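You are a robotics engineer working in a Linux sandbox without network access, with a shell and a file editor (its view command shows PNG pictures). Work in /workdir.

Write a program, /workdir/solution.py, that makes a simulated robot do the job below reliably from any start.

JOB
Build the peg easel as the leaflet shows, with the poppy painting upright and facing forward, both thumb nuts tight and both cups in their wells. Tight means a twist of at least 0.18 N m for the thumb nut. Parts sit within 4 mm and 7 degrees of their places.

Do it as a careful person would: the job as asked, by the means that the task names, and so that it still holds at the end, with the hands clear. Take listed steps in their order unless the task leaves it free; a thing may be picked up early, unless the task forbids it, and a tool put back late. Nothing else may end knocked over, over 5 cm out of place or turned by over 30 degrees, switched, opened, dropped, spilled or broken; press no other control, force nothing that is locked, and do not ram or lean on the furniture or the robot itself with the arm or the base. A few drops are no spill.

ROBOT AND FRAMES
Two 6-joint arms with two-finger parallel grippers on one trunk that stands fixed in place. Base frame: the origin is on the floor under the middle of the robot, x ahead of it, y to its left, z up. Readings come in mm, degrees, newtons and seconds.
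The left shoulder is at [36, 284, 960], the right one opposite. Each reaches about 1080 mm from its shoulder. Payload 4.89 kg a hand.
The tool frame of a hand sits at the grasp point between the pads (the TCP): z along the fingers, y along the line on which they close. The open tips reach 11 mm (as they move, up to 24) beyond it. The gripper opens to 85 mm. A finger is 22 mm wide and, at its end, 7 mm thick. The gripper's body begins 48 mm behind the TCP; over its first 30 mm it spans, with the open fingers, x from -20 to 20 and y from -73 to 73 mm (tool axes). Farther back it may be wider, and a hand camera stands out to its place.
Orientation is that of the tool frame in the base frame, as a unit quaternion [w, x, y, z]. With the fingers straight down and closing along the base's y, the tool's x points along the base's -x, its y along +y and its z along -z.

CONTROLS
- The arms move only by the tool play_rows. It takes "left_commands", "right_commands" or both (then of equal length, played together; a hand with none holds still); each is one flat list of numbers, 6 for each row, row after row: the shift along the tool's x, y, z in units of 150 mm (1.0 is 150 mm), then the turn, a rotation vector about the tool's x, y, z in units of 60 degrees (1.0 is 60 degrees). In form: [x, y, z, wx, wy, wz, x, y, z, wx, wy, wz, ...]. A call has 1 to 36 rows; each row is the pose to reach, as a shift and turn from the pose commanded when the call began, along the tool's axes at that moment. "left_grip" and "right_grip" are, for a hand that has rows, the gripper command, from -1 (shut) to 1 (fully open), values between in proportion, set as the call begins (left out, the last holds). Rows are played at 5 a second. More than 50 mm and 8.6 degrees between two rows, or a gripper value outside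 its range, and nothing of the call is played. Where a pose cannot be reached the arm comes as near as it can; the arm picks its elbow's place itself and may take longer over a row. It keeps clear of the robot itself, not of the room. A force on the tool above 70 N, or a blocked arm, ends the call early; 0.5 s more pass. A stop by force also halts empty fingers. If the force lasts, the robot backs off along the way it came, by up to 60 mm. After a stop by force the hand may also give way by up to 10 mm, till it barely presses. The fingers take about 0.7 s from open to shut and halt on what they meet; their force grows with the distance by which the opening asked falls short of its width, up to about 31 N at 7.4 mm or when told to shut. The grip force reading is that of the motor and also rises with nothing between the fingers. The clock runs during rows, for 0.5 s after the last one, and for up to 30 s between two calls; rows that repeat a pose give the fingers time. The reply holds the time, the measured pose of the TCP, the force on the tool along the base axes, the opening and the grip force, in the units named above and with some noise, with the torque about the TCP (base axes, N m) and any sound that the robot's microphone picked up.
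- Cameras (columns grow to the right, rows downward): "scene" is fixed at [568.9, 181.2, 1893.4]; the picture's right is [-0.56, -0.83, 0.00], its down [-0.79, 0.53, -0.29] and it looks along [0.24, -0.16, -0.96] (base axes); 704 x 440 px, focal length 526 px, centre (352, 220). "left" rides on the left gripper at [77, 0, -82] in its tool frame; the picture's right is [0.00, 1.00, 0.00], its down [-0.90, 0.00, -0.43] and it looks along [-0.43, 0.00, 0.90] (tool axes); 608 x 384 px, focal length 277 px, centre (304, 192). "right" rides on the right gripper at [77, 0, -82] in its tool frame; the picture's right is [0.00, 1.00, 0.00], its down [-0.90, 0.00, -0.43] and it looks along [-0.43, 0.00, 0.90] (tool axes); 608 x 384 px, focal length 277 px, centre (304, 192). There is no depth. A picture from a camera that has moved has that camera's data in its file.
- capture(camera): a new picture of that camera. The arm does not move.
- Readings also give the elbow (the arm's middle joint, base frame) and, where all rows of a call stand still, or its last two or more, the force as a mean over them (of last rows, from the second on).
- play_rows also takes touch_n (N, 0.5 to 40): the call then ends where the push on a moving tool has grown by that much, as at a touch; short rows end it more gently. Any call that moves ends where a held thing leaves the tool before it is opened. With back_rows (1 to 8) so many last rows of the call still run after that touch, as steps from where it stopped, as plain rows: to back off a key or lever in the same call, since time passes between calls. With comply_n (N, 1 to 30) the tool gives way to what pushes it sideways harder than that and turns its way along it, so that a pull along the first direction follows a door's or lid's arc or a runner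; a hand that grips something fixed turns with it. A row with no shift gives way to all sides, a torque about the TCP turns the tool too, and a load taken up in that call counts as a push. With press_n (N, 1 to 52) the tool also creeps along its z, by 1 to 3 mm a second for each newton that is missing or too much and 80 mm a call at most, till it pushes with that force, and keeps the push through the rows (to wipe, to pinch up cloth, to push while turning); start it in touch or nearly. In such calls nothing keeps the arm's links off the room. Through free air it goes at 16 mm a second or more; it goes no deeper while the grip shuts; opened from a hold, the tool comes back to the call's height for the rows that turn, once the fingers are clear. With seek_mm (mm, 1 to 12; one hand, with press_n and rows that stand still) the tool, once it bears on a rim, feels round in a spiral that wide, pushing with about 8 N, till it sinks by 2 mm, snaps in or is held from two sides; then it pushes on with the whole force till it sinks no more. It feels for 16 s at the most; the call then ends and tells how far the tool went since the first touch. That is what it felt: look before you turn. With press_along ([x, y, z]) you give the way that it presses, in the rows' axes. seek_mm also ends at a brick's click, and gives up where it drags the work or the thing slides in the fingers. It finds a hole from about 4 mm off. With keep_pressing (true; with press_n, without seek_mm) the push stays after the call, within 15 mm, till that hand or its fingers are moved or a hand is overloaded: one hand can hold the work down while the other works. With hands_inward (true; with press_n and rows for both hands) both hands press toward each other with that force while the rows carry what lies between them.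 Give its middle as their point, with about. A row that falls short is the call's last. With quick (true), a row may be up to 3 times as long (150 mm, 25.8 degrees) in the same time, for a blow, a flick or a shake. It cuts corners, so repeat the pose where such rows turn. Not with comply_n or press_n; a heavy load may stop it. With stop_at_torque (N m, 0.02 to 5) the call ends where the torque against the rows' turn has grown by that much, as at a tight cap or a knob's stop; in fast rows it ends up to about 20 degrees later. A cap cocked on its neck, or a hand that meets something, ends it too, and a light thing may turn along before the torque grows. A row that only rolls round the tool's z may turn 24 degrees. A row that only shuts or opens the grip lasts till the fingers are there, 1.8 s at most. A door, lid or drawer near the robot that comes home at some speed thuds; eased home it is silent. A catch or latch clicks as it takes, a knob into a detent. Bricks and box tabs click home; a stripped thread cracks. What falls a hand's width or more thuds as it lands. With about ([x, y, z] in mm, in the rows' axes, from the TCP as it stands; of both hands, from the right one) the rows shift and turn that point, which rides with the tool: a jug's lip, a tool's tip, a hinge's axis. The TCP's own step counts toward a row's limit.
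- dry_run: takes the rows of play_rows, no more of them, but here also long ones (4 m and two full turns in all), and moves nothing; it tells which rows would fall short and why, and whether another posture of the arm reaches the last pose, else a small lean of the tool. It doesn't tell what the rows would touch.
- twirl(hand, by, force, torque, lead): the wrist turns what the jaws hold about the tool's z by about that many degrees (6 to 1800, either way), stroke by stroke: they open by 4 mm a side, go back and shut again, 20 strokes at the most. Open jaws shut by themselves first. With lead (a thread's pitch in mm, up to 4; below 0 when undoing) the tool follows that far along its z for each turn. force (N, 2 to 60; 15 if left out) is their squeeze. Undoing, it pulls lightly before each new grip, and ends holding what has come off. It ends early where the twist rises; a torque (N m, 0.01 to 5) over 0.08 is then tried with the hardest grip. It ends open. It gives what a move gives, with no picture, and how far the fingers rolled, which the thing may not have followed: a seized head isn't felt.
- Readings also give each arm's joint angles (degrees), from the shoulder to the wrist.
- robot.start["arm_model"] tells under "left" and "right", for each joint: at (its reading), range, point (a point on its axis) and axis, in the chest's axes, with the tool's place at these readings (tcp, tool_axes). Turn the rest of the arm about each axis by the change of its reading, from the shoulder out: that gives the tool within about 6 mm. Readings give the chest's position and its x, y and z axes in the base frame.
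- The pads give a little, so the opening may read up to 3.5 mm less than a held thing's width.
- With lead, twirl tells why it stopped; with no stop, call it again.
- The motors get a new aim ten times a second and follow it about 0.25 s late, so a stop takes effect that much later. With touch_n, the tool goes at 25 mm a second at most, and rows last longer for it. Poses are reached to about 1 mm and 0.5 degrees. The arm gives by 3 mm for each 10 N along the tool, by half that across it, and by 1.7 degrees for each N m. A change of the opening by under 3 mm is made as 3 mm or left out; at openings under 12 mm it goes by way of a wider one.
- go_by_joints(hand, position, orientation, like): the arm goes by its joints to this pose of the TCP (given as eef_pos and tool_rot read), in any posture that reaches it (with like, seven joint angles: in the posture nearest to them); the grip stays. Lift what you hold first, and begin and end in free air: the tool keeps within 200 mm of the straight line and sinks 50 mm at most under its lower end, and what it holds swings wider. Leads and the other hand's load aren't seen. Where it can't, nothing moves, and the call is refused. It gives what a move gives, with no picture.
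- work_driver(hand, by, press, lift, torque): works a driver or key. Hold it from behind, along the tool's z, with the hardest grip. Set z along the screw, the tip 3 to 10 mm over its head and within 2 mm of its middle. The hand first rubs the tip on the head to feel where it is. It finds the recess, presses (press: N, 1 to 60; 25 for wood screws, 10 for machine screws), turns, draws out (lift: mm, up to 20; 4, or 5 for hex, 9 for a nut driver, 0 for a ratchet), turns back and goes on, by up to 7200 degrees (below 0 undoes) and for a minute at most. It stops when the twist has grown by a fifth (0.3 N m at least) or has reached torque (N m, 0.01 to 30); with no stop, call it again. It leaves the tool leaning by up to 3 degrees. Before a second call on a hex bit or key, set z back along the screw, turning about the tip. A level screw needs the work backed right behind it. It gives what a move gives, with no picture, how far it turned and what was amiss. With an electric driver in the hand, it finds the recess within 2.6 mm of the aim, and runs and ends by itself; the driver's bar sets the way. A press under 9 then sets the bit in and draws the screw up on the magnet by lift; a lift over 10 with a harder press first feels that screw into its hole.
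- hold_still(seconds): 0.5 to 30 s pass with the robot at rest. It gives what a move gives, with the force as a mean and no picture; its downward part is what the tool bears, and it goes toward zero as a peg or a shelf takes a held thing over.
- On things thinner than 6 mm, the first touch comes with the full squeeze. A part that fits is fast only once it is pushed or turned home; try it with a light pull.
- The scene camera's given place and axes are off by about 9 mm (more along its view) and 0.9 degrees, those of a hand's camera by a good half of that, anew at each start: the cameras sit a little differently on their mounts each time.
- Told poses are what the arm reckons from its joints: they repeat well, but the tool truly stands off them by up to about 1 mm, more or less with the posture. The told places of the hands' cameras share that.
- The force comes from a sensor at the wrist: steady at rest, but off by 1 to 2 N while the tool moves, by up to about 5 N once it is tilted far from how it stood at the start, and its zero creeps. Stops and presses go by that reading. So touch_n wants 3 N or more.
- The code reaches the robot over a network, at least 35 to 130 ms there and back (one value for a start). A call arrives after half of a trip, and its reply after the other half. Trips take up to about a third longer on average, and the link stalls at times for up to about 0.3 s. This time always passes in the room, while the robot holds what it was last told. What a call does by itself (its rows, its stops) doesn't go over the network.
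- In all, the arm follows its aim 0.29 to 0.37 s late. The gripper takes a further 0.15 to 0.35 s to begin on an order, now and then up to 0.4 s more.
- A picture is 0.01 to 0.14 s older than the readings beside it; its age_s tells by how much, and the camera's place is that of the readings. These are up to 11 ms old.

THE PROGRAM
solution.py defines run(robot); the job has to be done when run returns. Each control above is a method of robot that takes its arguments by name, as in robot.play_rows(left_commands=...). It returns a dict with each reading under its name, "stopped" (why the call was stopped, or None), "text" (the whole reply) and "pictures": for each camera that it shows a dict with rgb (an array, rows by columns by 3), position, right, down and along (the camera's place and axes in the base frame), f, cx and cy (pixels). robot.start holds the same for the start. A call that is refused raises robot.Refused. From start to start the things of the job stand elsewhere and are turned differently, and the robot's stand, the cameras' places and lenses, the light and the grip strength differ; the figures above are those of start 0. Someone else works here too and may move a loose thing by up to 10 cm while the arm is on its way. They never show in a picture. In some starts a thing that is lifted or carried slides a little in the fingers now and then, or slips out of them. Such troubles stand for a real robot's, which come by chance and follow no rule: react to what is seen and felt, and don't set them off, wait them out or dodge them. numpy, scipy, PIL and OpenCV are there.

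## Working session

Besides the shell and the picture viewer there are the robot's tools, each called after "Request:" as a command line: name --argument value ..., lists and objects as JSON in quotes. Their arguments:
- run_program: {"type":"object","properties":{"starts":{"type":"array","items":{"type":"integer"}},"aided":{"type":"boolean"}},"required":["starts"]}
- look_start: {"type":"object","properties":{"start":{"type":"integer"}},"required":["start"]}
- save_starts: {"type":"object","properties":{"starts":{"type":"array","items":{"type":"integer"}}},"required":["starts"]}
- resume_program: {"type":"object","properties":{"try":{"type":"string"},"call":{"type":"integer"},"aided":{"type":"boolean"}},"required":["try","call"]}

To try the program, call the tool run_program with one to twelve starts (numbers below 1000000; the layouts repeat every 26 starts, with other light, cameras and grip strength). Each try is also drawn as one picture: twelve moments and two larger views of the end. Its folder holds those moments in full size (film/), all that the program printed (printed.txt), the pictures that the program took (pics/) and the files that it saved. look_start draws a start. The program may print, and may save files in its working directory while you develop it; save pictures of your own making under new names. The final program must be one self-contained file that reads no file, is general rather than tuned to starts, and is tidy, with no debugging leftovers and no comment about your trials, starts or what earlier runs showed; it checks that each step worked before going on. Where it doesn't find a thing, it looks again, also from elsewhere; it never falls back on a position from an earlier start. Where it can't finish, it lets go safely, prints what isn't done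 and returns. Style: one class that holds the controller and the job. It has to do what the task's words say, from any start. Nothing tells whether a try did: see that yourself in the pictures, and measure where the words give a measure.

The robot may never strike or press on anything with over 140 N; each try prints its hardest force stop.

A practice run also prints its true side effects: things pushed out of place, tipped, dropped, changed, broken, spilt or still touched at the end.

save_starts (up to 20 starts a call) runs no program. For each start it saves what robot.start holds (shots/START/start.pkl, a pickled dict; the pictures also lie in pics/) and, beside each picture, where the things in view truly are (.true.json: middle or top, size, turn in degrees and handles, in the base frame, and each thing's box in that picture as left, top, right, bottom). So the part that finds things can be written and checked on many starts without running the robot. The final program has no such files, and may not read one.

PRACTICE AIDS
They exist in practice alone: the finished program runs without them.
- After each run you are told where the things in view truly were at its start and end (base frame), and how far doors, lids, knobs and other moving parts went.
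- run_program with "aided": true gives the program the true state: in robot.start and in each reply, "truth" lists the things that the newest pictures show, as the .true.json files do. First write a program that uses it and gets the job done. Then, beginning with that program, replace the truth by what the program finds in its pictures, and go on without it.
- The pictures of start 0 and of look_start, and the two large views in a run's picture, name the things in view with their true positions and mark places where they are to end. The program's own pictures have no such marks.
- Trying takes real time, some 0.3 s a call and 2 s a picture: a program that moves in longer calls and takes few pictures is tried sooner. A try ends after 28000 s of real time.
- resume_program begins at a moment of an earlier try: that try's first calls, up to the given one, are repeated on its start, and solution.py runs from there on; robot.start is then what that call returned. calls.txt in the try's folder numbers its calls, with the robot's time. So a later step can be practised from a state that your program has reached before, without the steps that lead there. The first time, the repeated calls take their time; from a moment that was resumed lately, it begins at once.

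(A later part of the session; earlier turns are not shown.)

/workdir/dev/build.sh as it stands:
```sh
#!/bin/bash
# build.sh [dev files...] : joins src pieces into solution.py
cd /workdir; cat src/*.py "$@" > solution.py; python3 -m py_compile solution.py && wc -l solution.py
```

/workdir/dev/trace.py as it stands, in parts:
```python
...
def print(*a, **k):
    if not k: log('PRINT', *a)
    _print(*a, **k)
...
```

```bash
cd /workdir; cp -r src tmp/src_bak6; dev/build.sh dev/trace.py; python3 -c "
for s in [77,78,1035,1013,1018,1001,1088,1041,1083,1015,1022,1047]: print(s, s%26, end='; ')"
```

```text
2593 solution.py
77 25; 78 0; 1035 21; 1013 25; 1018 4; 1001 13; 1088 22; 1041 1; 1083 17; 1015 1; 1022 8; 1047 7; 
```

Request:
run_program --starts '[77,78,1035,1013,1018,1001,1088,1041,1083,1015,1022,1047]' --aided true

```text
start 77: the program ran to its end; ended at 2130 s after 1052 calls; force stops 0; side effects: none; picture: runs/060_start77/film.png
truly, at the start (base frame, mm): easel base middle [818.0, -19.0, 770.0], turned -90.0 degrees; easel upright middle [813.0, 205.0, 754.0], turned -90.0 degrees; easel peg middle [843.0, 303.0, 754.0], turned 38.0 degrees; dipper cup middle [705.0, 270.0, 761.0], turned -90.0 degrees; easel upright middle [813.0, 149.0, 754.0], turned -90.0 degrees; easel peg middle [752.0, 304.0, 754.0], turned -22.0 degrees; dipper cup middle [721.0, -333.0, 761.0], turned -97.0 degrees; canvas ledge middle [834.0, -210.0, 760.0], turned -4.0 degrees; poppy field painting middle [812.0, -395.0, 811.0], turned 177.0 degrees; top canvas holder middle [862.0, -304.0, 757.0], turned -3.0 degrees; head rail middle [850.0, 265.0, 754.0], turned 0.0 degrees; thumb nut middle [713.0, 395.0, 747.0], turned -164.0 degrees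; thumb nut middle [655.0, 321.0, 751.0], turned -98.0 degrees; ledge parts board middle [817.0, -300.0, 753.0], turned -93.0 degrees; upright parts board middle [810.0, 245.0, 758.0], turned -90.0 degrees
truly, at the end (base frame, mm): easel base middle [758.0, -11.0, 770.0], turned 86.0 degrees; easel upright middle [727.0, 52.0, 892.0], turned 85.0 degrees; dipper cup middle [840.0, 28.0, 775.0], turned 147.0 degrees; easel upright middle [718.0, -68.0, 892.0], turned 85.0 degrees; dipper cup middle [833.0, -62.0, 775.0], turned -115.0 degrees; canvas ledge middle [745.0, -9.0, 838.0], turned 86.0 degrees; poppy field painting middle [736.0, -8.0, 908.0], turned 86.0 degrees; top canvas holder middle [716.0, -8.0, 973.0], turned 86.0 degrees; head rail middle [698.0, -5.0, 1002.0], turned -94.0 degrees; thumb nut middle [692.0, -66.0, 1017.0], turned -4.0 degrees; thumb nut middle [701.0, 54.0, 1017.0], turned 161.0 degrees
Setback: the upright does not go in.
Setback: the upright sits badly in the fingers.
The easel is built.

start 78: the program ran to its end; ended at 1858 s after 900 calls; force stops 0; side effects: none; picture: runs/060_start78/film.png
truly, at the start (base frame, mm): easel base middle [813.0, -14.0, 770.0], turned 0.0 degrees; easel upright middle [863.0, 205.0, 754.0], turned -90.0 degrees; easel peg middle [776.0, 379.0, 762.0], turned 1.0 degrees; dipper cup middle [703.0, 284.0, 759.0], turned 102.0 degrees; easel upright middle [863.0, 149.0, 754.0], turned -90.0 degrees; easel peg middle [819.0, 416.0, 748.0], turned 96.0 degrees; dipper cup middle [699.0, -348.0, 759.0], turned 149.0 degrees; canvas ledge middle [861.0, -203.0, 760.0], turned -1.0 degrees; poppy field painting middle [857.0, -387.0, 811.0], turned 179.0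 degrees; top canvas holder middle [904.0, -294.0, 757.0], turned -1.0 degrees; head rail middle [900.0, 265.0, 754.0], turned 0.0 degrees; thumb nut middle [947.0, 404.0, 747.0], turned 102.0 degrees; thumb nut middle [882.0, 384.0, 747.0], turned 45.0 degrees; ledge parts board middle [859.0, -292.0, 753.0], turned -91.0 degrees; upright parts board middle [860.0, 245.0, 758.0], turned -90.0 degrees
truly, at the end (base frame, mm): easel base middle [800.0, -7.0, 770.0], turned 88.0 degrees; easel upright middle [767.0, 53.0, 892.0], turned 87.0 degrees; dipper cup middle [880.0, 35.0, 775.0], turned 177.0 degrees; easel upright middle [764.0, -66.0, 892.0], turned 87.0 degrees; dipper cup middle [878.0, -55.0, 775.0], turned 75.0 degrees; canvas ledge middle [787.0, -7.0, 838.0], turned 88.0 degrees; poppy field painting middle [779.0, -8.0, 908.0], turned 88.0 degrees; top canvas holder middle [760.0, -6.0, 973.0], turned 88.0 degrees; head rail middle [741.0, -6.0, 1002.0], turned -92.0 degrees; thumb nut middle [738.0, -65.0, 1017.0], turned -78.0 degrees; thumb nut middle [741.0, 54.0, 1017.0], turned -45.0 degrees
The easel is built.

start 1035: the program ran to its end; ended at 1975 s after 998 calls; force stops 0; side effects: none; picture: runs/060_start1035/film.png
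truly, at the start (base frame, mm): easel base middle [900.0, 28.0, 770.0], turned -91.0 degrees; easel upright middle [870.0, 253.0, 754.0], turned -90.0 degrees; easel peg middle [976.0, 414.0, 754.0], turned -107.0 degrees; dipper cup middle [705.0, 341.0, 758.0], turned 23.0 degrees; easel upright middle [869.0, 197.0, 754.0], turned -90.0 degrees; easel peg middle [855.0, 419.0, 754.0], turned 80.0 degrees; dipper cup middle [704.0, -317.0, 759.0], turned -32.0 degrees; canvas ledge middle [859.0, -150.0, 760.0], turned 1.0 degrees; poppy field painting middle [864.0, -334.0, 811.0], turned -179.0 degrees; top canvas holder middle [907.0, -239.0, 757.0], turned 1.0 degrees; head rail middle [907.0, 312.0, 754.0], turned 0.0 degrees; thumb nut middle [917.0, 354.0, 753.0], turned -80.0 degrees; thumb nut middle [778.0, 357.0, 753.0], turned 108.0 degrees; upright parts board middle [867.0, 293.0, 758.0], turned -90.0 degrees
truly, at the end (base frame, mm): easel base middle [779.0, 48.0, 770.0], turned 99.0 degrees; easel upright middle [736.0, 101.0, 892.0], turned 98.0 degrees; dipper cup middle [850.0, 104.0, 775.0], turned 91.0 degrees; easel upright middle [754.0, -17.0, 892.0], turned 98.0 degrees; dipper cup middle [863.0, 15.0, 775.0], turned -98.0 degrees; canvas ledge middle [767.0, 46.0, 838.0], turned 99.0 degrees; poppy field painting middle [758.0, 45.0, 908.0], turned 99.0 degrees; top canvas holder middle [739.0, 41.0, 973.0], turned 99.0 degrees; head rail middle [721.0, 38.0, 1002.0], turned -81.0 degrees; thumb nut middle [710.0, 97.0, 1017.0], turned 31.0 degrees; thumb nut middle [728.0, -21.0, 1017.0], turned 14.0 degrees
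Setback: the fingers met something on their way to the rail.
Setback: the left arm was stopped: stopped in row 16 (left hand): the held thing left the tool; the commanded pose is now the measured one.
The easel is built.

start 1013: the program ran to its end; ended at 2190 s after 1092 calls; force stops 0; side effects: none; picture: runs/060_start1013/film.png
truly, at the start (base frame, mm): easel base middle [818.0, -19.0, 770.0], turned -90.0 degrees; easel upright middle [813.0, 205.0, 754.0], turned -90.0 degrees; easel peg middle [843.0, 303.0, 754.0], turned 38.0 degrees; dipper cup middle [705.0, 270.0, 761.0], turned -90.0 degrees; easel upright middle [813.0, 149.0, 754.0], turned -90.0 degrees; easel peg middle [752.0, 304.0, 754.0], turned -22.0 degrees; dipper cup middle [721.0, -333.0, 761.0], turned -97.0 degrees; canvas ledge middle [834.0, -210.0, 760.0], turned -4.0 degrees; poppy field painting middle [812.0, -395.0, 811.0], turned 177.0 degrees; top canvas holder middle [862.0, -304.0, 757.0], turned -3.0 degrees; head rail middle [850.0, 265.0, 754.0], turned 0.0 degrees; thumb nut middle [713.0, 395.0, 747.0], turned -164.0 degrees; thumb nut middle [655.0, 321.0, 751.0], turned -98.0 degrees; ledge parts board middle [817.0, -300.0, 753.0], turned -93.0 degrees
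truly, at the end (base frame, mm): easel base middle [758.0, -7.0, 770.0], turned 87.0 degrees; easel upright middle [726.0, 55.0, 892.0], turned 87.0 degrees; dipper cup middle [838.0, 35.0, 775.0], turned 125.0 degrees; easel upright middle [721.0, -65.0, 892.0], turned 87.0 degrees; dipper cup middle [835.0, -55.0, 775.0], turned -124.0 degrees; canvas ledge middle [745.0, -6.0, 838.0], turned 88.0 degrees; poppy field painting middle [737.0, -6.0, 908.0], turned 88.0 degrees; top canvas holder middle [717.0, -5.0, 973.0], turned 87.0 degrees; head rail middle [699.0, -5.0, 1002.0], turned -92.0 degrees; thumb nut middle [695.0, -64.0, 1017.0], turned -1.0 degrees; thumb nut middle [700.0, 56.0, 1017.0], turned 152.0 degrees
Setback: the base is no longer where it was.
Setback: the cup has left the fingers.
Setback: the left arm was stopped: stopped in row 4 (left hand): the held thing left the tool; the commanded pose is now the measured one.
The easel is built.

start 1018: the program ran to its end; ended at 2194 s after 1013 calls; force stops 0; side effects: none; picture: runs/060_start1018/film.png
truly, at the start (base frame, mm): easel base middle [913.0, 15.0, 770.0], turned -89.0 degrees; easel upright middle [871.0, 252.0, 754.0], turned -84.0 degrees; easel peg middle [741.0, 453.0, 748.0], turned 112.0 degrees; dipper cup middle [702.0, 326.0, 759.0], turned -77.0 degrees; easel upright middle [878.0, 196.0, 754.0], turned -84.0 degrees; easel peg middle [769.0, 326.0, 754.0], turned 6.0 degrees; dipper cup middle [698.0, -335.0, 758.0], turned -55.0 degrees; canvas ledge middle [860.0, -166.0, 760.0], turned 0.0 degrees; poppy field painting middle [860.0, -350.0, 811.0], turned -180.0 degrees; top canvas holder middle [905.0, -256.0, 757.0], turned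 0.0 degrees; head rail middle [919.0, 325.0, 754.0], turned 179.0 degrees; thumb nut middle [840.0, 411.0, 753.0], turned -64.0 degrees; thumb nut middle [722.0, 374.0, 753.0], turned 92.0 degrees; ledge parts board middle [860.0, -255.0, 753.0], turned -90.0 degrees
truly, at the end (base frame, mm): easel base middle [798.0, 28.0, 770.0], turned 92.0 degrees; easel upright middle [762.0, 87.0, 892.0], turned 91.0 degrees; dipper cup middle [876.0, 74.0, 775.0], turned -5.0 degrees; easel upright middle [765.0, -33.0, 892.0], turned 91.0 degrees; dipper cup middle [878.0, -14.0, 775.0], turned -129.0 degrees; canvas ledge middle [785.0, 28.0, 838.0], turned 92.0 degrees; poppy field painting middle [777.0, 28.0, 908.0], turned 92.0 degrees; top canvas holder middle [757.0, 27.0, 973.0], turned 91.0 degrees; head rail middle [739.0, 26.0, 1002.0], turned 92.0 degrees; thumb nut middle [739.0, -33.0, 1017.0], turned 178.0 degrees; thumb nut middle [736.0, 86.0, 1017.0], turned -101.0 degrees
Setback: the left arm was stopped: stopped in row 20 (left hand): the held thing left the tool; the commanded pose is now the measured one.
Setback: the left arm was stopped: stopped in row 13 (left hand): the held thing left the tool; the commanded pose is now the measured one.
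The easel is built.

start 1001: the program ran to its end; ended at 2771 s after 1014 calls; force stops 0; side effects: none; picture: runs/060_start1001/film.png
truly, at the start (base frame, mm): easel base middle [830.0, 65.0, 770.0], turned -85.0 degrees; easel upright middle [813.0, 305.0, 754.0], turned -90.0 degrees; easel peg middle [732.0, 390.0, 754.0], turned -36.0 degrees; dipper cup middle [649.0, 430.0, 759.0], turned 38.0 degrees; easel upright middle [813.0, 249.0, 754.0], turned -90.0 degrees; easel peg middle [710.0, 473.0, 754.0], turned -17.0 degrees; dipper cup middle [661.0, -168.0, 761.0], turned -178.0 degrees; canvas ledge middle [804.0, -114.0, 760.0], turned -1.0 degrees; poppy field painting middle [800.0, -298.0, 811.0], turned 179.0 degrees; top canvas holder middle [847.0, -205.0, 757.0], turned -1.0 degrees; head rail middle [850.0, 365.0, 754.0], turned 0.0 degrees; thumb nut middle [820.0, 429.0, 753.0], turned -176.0 degrees; thumb nut middle [858.0, 491.0, 747.0], turned 138.0 degrees; upright parts board middle [810.0, 345.0, 758.0], turned -90.0 degrees; ledge parts board middle [802.0, -203.0, 753.0], turned -91.0 degrees
truly, at the end (base frame, mm): easel base middle [763.0, 93.0, 770.0], turned 100.0 degrees; easel upright middle [718.0, 146.0, 892.0], turned 99.0 degrees; dipper cup middle [849.0, 62.0, 775.0], turned 126.0 degrees; dipper cup middle [833.0, 152.0, 775.0], turned 86.0 degrees; canvas ledge middle [751.0, 92.0, 836.0], turned 99.0 degrees; poppy field painting middle [741.0, 93.0, 906.0], turned 99.0 degrees; top canvas holder middle [722.0, 86.0, 971.0], turned 99.0 degrees; head rail middle [703.0, 83.0, 1002.0], turned -80.0 degrees; thumb nut middle [712.0, 24.0, 1017.0], turned 80.0 degrees; thumb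 nut middle [692.0, 142.0, 1017.0], turned -59.0 degrees
Setback: the nut does not go home.
The easel is built.

start 1088: the program ran to its end; ended at 1968 s after 988 calls; force stops 0; side effects: none; picture: runs/060_start1088/film.png
truly, at the start (base frame, mm): easel base middle [835.0, -72.0, 770.0], turned -93.0 degrees; easel upright middle [813.0, 155.0, 754.0], turned -90.0 degrees; easel peg middle [779.0, 334.0, 762.0], turned 174.0 degrees; dipper cup middle [652.0, 260.0, 759.0], turned 14.0 degrees; easel upright middle [813.0, 99.0, 754.0], turned -90.0 degrees; easel peg middle [905.0, 249.0, 756.0], turned -172.0 degrees; dipper cup middle [661.0, -366.0, 761.0], turned 100.0 degrees; canvas ledge middle [792.0, -260.0, 760.0], turned 3.0 degrees; poppy field painting middle [803.0, -444.0, 811.0], turned -177.0 degrees; top canvas holder middle [842.0, -347.0, 757.0], turned 3.0 degrees; head rail middle [850.0, 215.0, 754.0], turned 0.0 degrees; thumb nut middle [800.0, 264.0, 753.0], turned -52.0 degrees; thumb nut middle [854.0, 344.0, 747.0], turned 162.0 degrees; ledge parts board middle [797.0, -349.0, 753.0], turned -87.0 degrees
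truly, at the end (base frame, mm): easel base middle [760.0, -58.0, 770.0], turned 82.0 degrees; easel upright middle [734.0, 6.0, 892.0], turned 81.0 degrees; dipper cup middle [844.0, -25.0, 775.0], turned 79.0 degrees; easel upright middle [717.0, -112.0, 892.0], turned 81.0 degrees; dipper cup middle [831.0, -114.0, 775.0], turned 30.0 degrees; canvas ledge middle [747.0, -57.0, 838.0], turned 82.0 degrees; poppy field painting middle [738.0, -55.0, 908.0], turned 82.0 degrees; top canvas holder middle [719.0, -52.0, 973.0], turned 82.0 degrees; head rail middle [701.0, -50.0, 1002.0], turned -98.0 degrees; thumb nut middle [691.0, -108.0, 1017.0], turned -162.0 degrees; thumb nut middle [708.0, 10.0, 1017.0], turned 144.0 degrees; ledge parts board middle [797.0, -349.0, 753.0], turned -87.0 degrees
The easel is built.

start 1041: the program ran to its end; ended at 1892 s after 916 calls; force stops 0; side effects: none; picture: runs/060_start1041/film.png
truly, at the start (base frame, mm): easel base middle [796.0, -116.0, 770.0], turned 6.0 degrees; easel upright middle [813.0, 105.0, 754.0], turned -90.0 degrees; easel peg middle [651.0, 220.0, 749.0], turned 39.0 degrees; dipper cup middle [654.0, 153.0, 760.0], turned 104.0 degrees; easel upright middle [813.0, 49.0, 754.0], turned -90.0 degrees; easel peg middle [872.0, 261.0, 754.0], turned -94.0 degrees; dipper cup middle [658.0, -351.0, 760.0], turned -83.0 degrees; canvas ledge middle [817.0, -304.0, 760.0], turned -4.0 degrees; poppy field painting middle [805.0, -487.0, 811.0], turned 176.0 degrees; top canvas holder middle [856.0, -397.0, 757.0], turned -4.0 degrees; head rail middle [850.0, 165.0, 754.0], turned 0.0 degrees; thumb nut middle [826.0, 219.0, 753.0], turned -23.0 degrees; thumb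 nut middle [782.0, 289.0, 747.0], turned 50.0 degrees; upright parts board middle [810.0, 145.0, 758.0], turned -90.0 degrees; ledge parts board middle [812.0, -393.0, 753.0], turned -94.0 degrees
truly, at the end (base frame, mm): easel base middle [760.0, -118.0, 770.0], turned 77.0 degrees; easel upright middle [740.0, -51.0, 892.0], turned 76.0 degrees; dipper cup middle [847.0, -92.0, 775.0], turned 91.0 degrees; easel upright middle [712.0, -168.0, 892.0], turned 75.0 degrees; dipper cup middle [825.0, -179.0, 775.0], turned -151.0 degrees; canvas ledge middle [747.0, -115.0, 838.0], turned 77.0 degrees; poppy field painting middle [739.0, -114.0, 908.0], turned 77.0 degrees; top canvas holder middle [720.0, -108.0, 973.0], turned 77.0 degrees; head rail middle [702.0, -104.0, 1002.0], turned -103.0 degrees; thumb nut middle [687.0, -162.0, 1017.0], turned -156.0 degrees; thumb nut middle [715.0, -46.0, 1017.0], turned -155.0 degrees; ledge parts board middle [812.0, -393.0, 753.0], turned -94.0 degrees
The easel is built.

start 1083: the program ran to its end; ended at 1713 s after 845 calls; force stops 0; side effects: none; picture: runs/060_start1083/film.png
truly, at the start (base frame, mm): easel base middle [779.0, -72.0, 770.0], turned -93.0 degrees; easel upright middle [813.0, 155.0, 754.0], turned -90.0 degrees; easel peg middle [686.0, 268.0, 754.0], turned -18.0 degrees; dipper cup middle [705.0, 220.0, 761.0], turned -90.0 degrees; easel upright middle [813.0, 99.0, 754.0], turned -90.0 degrees; easel peg middle [771.0, 278.0, 754.0], turned -131.0 degrees; dipper cup middle [685.0, -361.0, 761.0], turned -54.0 degrees; canvas ledge middle [740.0, -248.0, 760.0], turned 172.0 degrees; poppy field painting middle [810.0, -450.0, 811.0], turned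 -180.0 degrees; top canvas holder middle [809.0, -340.0, 757.0], turned 3.0 degrees; head rail middle [850.0, 215.0, 754.0], turned 0.0 degrees; thumb nut middle [679.0, 339.0, 747.0], turned -85.0 degrees; thumb nut middle [865.0, 340.0, 747.0], turned -43.0 degrees; upright parts board middle [810.0, 195.0, 758.0], turned -90.0 degrees; ledge parts board middle [810.0, -355.0, 753.0], turned -90.0 degrees
truly, at the end (base frame, mm): easel base middle [757.0, -65.0, 770.0], turned 81.0 degrees; easel upright middle [732.0, -1.0, 892.0], turned 80.0 degrees; dipper cup middle [842.0, -33.0, 775.0], turned 156.0 degrees; easel upright middle [713.0, -119.0, 892.0], turned 80.0 degrees; dipper cup middle [827.0, -122.0, 775.0], turned -122.0 degrees; canvas ledge middle [744.0, -63.0, 838.0], turned 81.0 degrees; poppy field painting middle [736.0, -61.0, 908.0], turned 81.0 degrees; top canvas holder middle [717.0, -59.0, 973.0], turned 81.0 degrees; head rail middle [698.0, -57.0, 1002.0], turned -99.0 degrees; thumb nut middle [706.0, 3.0, 1017.0], turned 74.0 degrees; thumb nut middle [688.0, -115.0, 1017.0], turned 112.0 degrees; ledge parts board middle [810.0, -355.0, 753.0], turned -90.0 degrees
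The easel is built.

start 1015: the program ran to its end; ended at 2373 s after 1108 calls; force stops 0; side effects: none; picture: runs/060_start1015/film.png
truly, at the start (base frame, mm): easel base middle [796.0, -116.0, 770.0], turned 6.0 degrees; easel upright middle [813.0, 105.0, 754.0], turned -90.0 degrees; easel peg middle [651.0, 220.0, 749.0], turned 39.0 degrees; dipper cup middle [654.0, 153.0, 760.0], turned 104.0 degrees; easel upright middle [813.0, 49.0, 754.0], turned -90.0 degrees; easel peg middle [872.0, 261.0, 754.0], turned -94.0 degrees; dipper cup middle [658.0, -351.0, 760.0], turned -83.0 degrees; canvas ledge middle [817.0, -304.0, 760.0], turned -4.0 degrees; poppy field painting middle [805.0, -487.0, 811.0], turned 176.0 degrees; top canvas holder middle [856.0, -397.0, 757.0], turned -4.0 degrees; head rail middle [850.0, 165.0, 754.0], turned 0.0 degrees; thumb nut middle [826.0, 219.0, 753.0], turned -23.0 degrees; thumb nut middle [782.0, 289.0, 747.0], turned 50.0 degrees; ledge parts board middle [812.0, -393.0, 753.0], turned -94.0 degrees; upright parts board middle [810.0, 145.0, 758.0], turned -90.0 degrees
truly, at the end (base frame, mm): easel base middle [756.0, -120.0, 770.0], turned 74.0 degrees; easel upright middle [738.0, -52.0, 892.0], turned 74.0 degrees; dipper cup middle [819.0, -184.0, 775.0], turned 91.0 degrees; easel upright middle [706.0, -168.0, 892.0], turned 74.0 degrees; dipper cup middle [844.0, -98.0, 775.0], turned -102.0 degrees; canvas ledge middle [743.0, -116.0, 838.0], turned 74.0 degrees; poppy field painting middle [735.0, -112.0, 908.0], turned 74.0 degrees; top canvas holder middle [716.0, -109.0, 973.0], turned 74.0 degrees; head rail middle [698.0, -103.0, 1002.0], turned -106.0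 degrees; thumb nut middle [680.0, -161.0, 1017.0], turned -159.0 degrees; thumb nut middle [713.0, -45.0, 1017.0], turned -163.0 degrees; ledge parts board middle [812.0, -393.0, 753.0], turned -94.0 degrees
Setback: the left arm was stopped: stopped in row 4 (left hand): the held thing left the tool; the commanded pose is now the measured one.
Setback: the holder has left the fingers.
Setback: the right arm was stopped: stopped in row 7 (right hand): the held thing left the tool; the commanded pose is now the measured one.
Setback: the cup is no longer where it was.
Setback: the cup is no longer where it was.
Setback: the cup is no longer where it was.
The easel is built.

start 1022: the program ran to its end; ended at 2121 s after 997 calls; force stops 0; side effects: none; picture: runs/060_start1022/film.png
truly, at the start (base frame, mm): easel base middle [819.0, -130.0, 770.0], turned -90.0 degrees; easel upright middle [816.0, 106.0, 754.0], turned -84.0 degrees; easel peg middle [853.0, 240.0, 772.0], turned -84.0 degrees; dipper cup middle [702.0, 160.0, 761.0], turned -84.0 degrees; easel upright middle [821.0, 50.0, 754.0], turned -84.0 degrees; easel peg middle [802.0, 224.0, 754.0], turned -97.0 degrees; dipper cup middle [657.0, -403.0, 761.0], turned -136.0 degrees; canvas ledge middle [786.0, -305.0, 760.0], turned 3.0 degrees; poppy field painting middle [797.0, -489.0, 811.0], turned -177.0 degrees; top canvas holder middle [836.0, -392.0, 757.0], turned 3.0 degrees; head rail middle [847.0, 169.0, 754.0], turned 6.0 degrees; thumb nut middle [813.0, 282.0, 751.0], turned 143.0 degrees; thumb nut middle [754.0, 266.0, 753.0], turned 178.0 degrees; ledge parts board middle [791.0, -394.0, 753.0], turned -87.0 degrees; upright parts board middle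 [809.0, 146.0, 758.0], turned -84.0 degrees
truly, at the end (base frame, mm): easel base middle [759.0, -127.0, 770.0], turned 77.0 degrees; easel upright middle [739.0, -61.0, 892.0], turned 76.0 degrees; dipper cup middle [845.0, -101.0, 775.0], turned 94.0 degrees; easel upright middle [711.0, -177.0, 892.0], turned 75.0 degrees; dipper cup middle [825.0, -189.0, 775.0], turned 166.0 degrees; canvas ledge middle [747.0, -124.0, 838.0], turned 77.0 degrees; poppy field painting middle [739.0, -122.0, 908.0], turned 76.0 degrees; top canvas holder middle [719.0, -118.0, 973.0], turned 76.0 degrees; head rail middle [701.0, -114.0, 1002.0], turned -103.0 degrees; thumb nut middle [686.0, -171.0, 1017.0], turned -80.0 degrees; thumb nut middle [713.0, -55.0, 1017.0], turned -162.0 degrees; ledge parts board middle [791.0, -394.0, 753.0], turned -87.0 degrees
Setback: the fingers missed the peg.
Setback: the fingers missed the peg.
Setback: the left arm was stopped: stopped in row 12 (left hand): the held thing left the tool; the commanded pose is now the measured one.
The easel is built.

start 1047: the program ran to its end; ended at 1774 s after 861 calls; force stops 0; side effects: none; picture: runs/060_start1047/film.png
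truly, at the start (base frame, mm): easel base middle [861.0, 71.0, 770.0], turned -95.0 degrees; easel upright middle [863.0, 305.0, 754.0], turned -90.0 degrees; easel peg middle [737.0, 428.0, 754.0], turned -151.0 degrees; dipper cup middle [766.0, 382.0, 761.0], turned 77.0 degrees; easel upright middle [863.0, 249.0, 754.0], turned -90.0 degrees; easel peg middle [940.0, 481.0, 762.0], turned 79.0 degrees; dipper cup middle [794.0, -187.0, 761.0], turned -126.0 degrees; canvas ledge middle [868.0, -109.0, 760.0], turned 0.0 degrees; poppy field painting middle [866.0, -293.0, 811.0], turned 180.0 degrees; top canvas holder middle [912.0, -199.0, 757.0], turned 0.0 degrees; head rail middle [900.0, 365.0, 754.0], turned 0.0 degrees; thumb nut middle [735.0, 480.0, 751.0], turned 173.0 degrees; thumb nut middle [841.0, 412.0, 753.0], turned -47.0 degrees; upright parts board middle [860.0, 345.0, 758.0], turned -90.0 degrees; ledge parts board middle [867.0, -198.0, 753.0], turned -90.0 degrees
truly, at the end (base frame, mm): easel base middle [801.0, 90.0, 770.0], turned 98.0 degrees; easel upright middle [757.0, 144.0, 892.0], turned 97.0 degrees; dipper cup middle [884.0, 56.0, 775.0], turned 69.0 degrees; easel upright middle [773.0, 26.0, 892.0], turned 97.0 degrees; dipper cup middle [872.0, 145.0, 775.0], turned 122.0 degrees; canvas ledge middle [787.0, 88.0, 838.0], turned 98.0 degrees; poppy field painting middle [779.0, 88.0, 908.0], turned 98.0 degrees; top canvas holder middle [759.0, 84.0, 973.0], turned 97.0 degrees; head rail middle [740.0, 81.0, 1002.0], turned -82.0 degrees; thumb nut middle [731.0, 141.0, 1017.0], turned -16.0 degrees; thumb nut middle [747.0, 22.0, 1017.0], turned -159.0 degrees
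Setback: the base is no longer where it was.
The easel is built.
```

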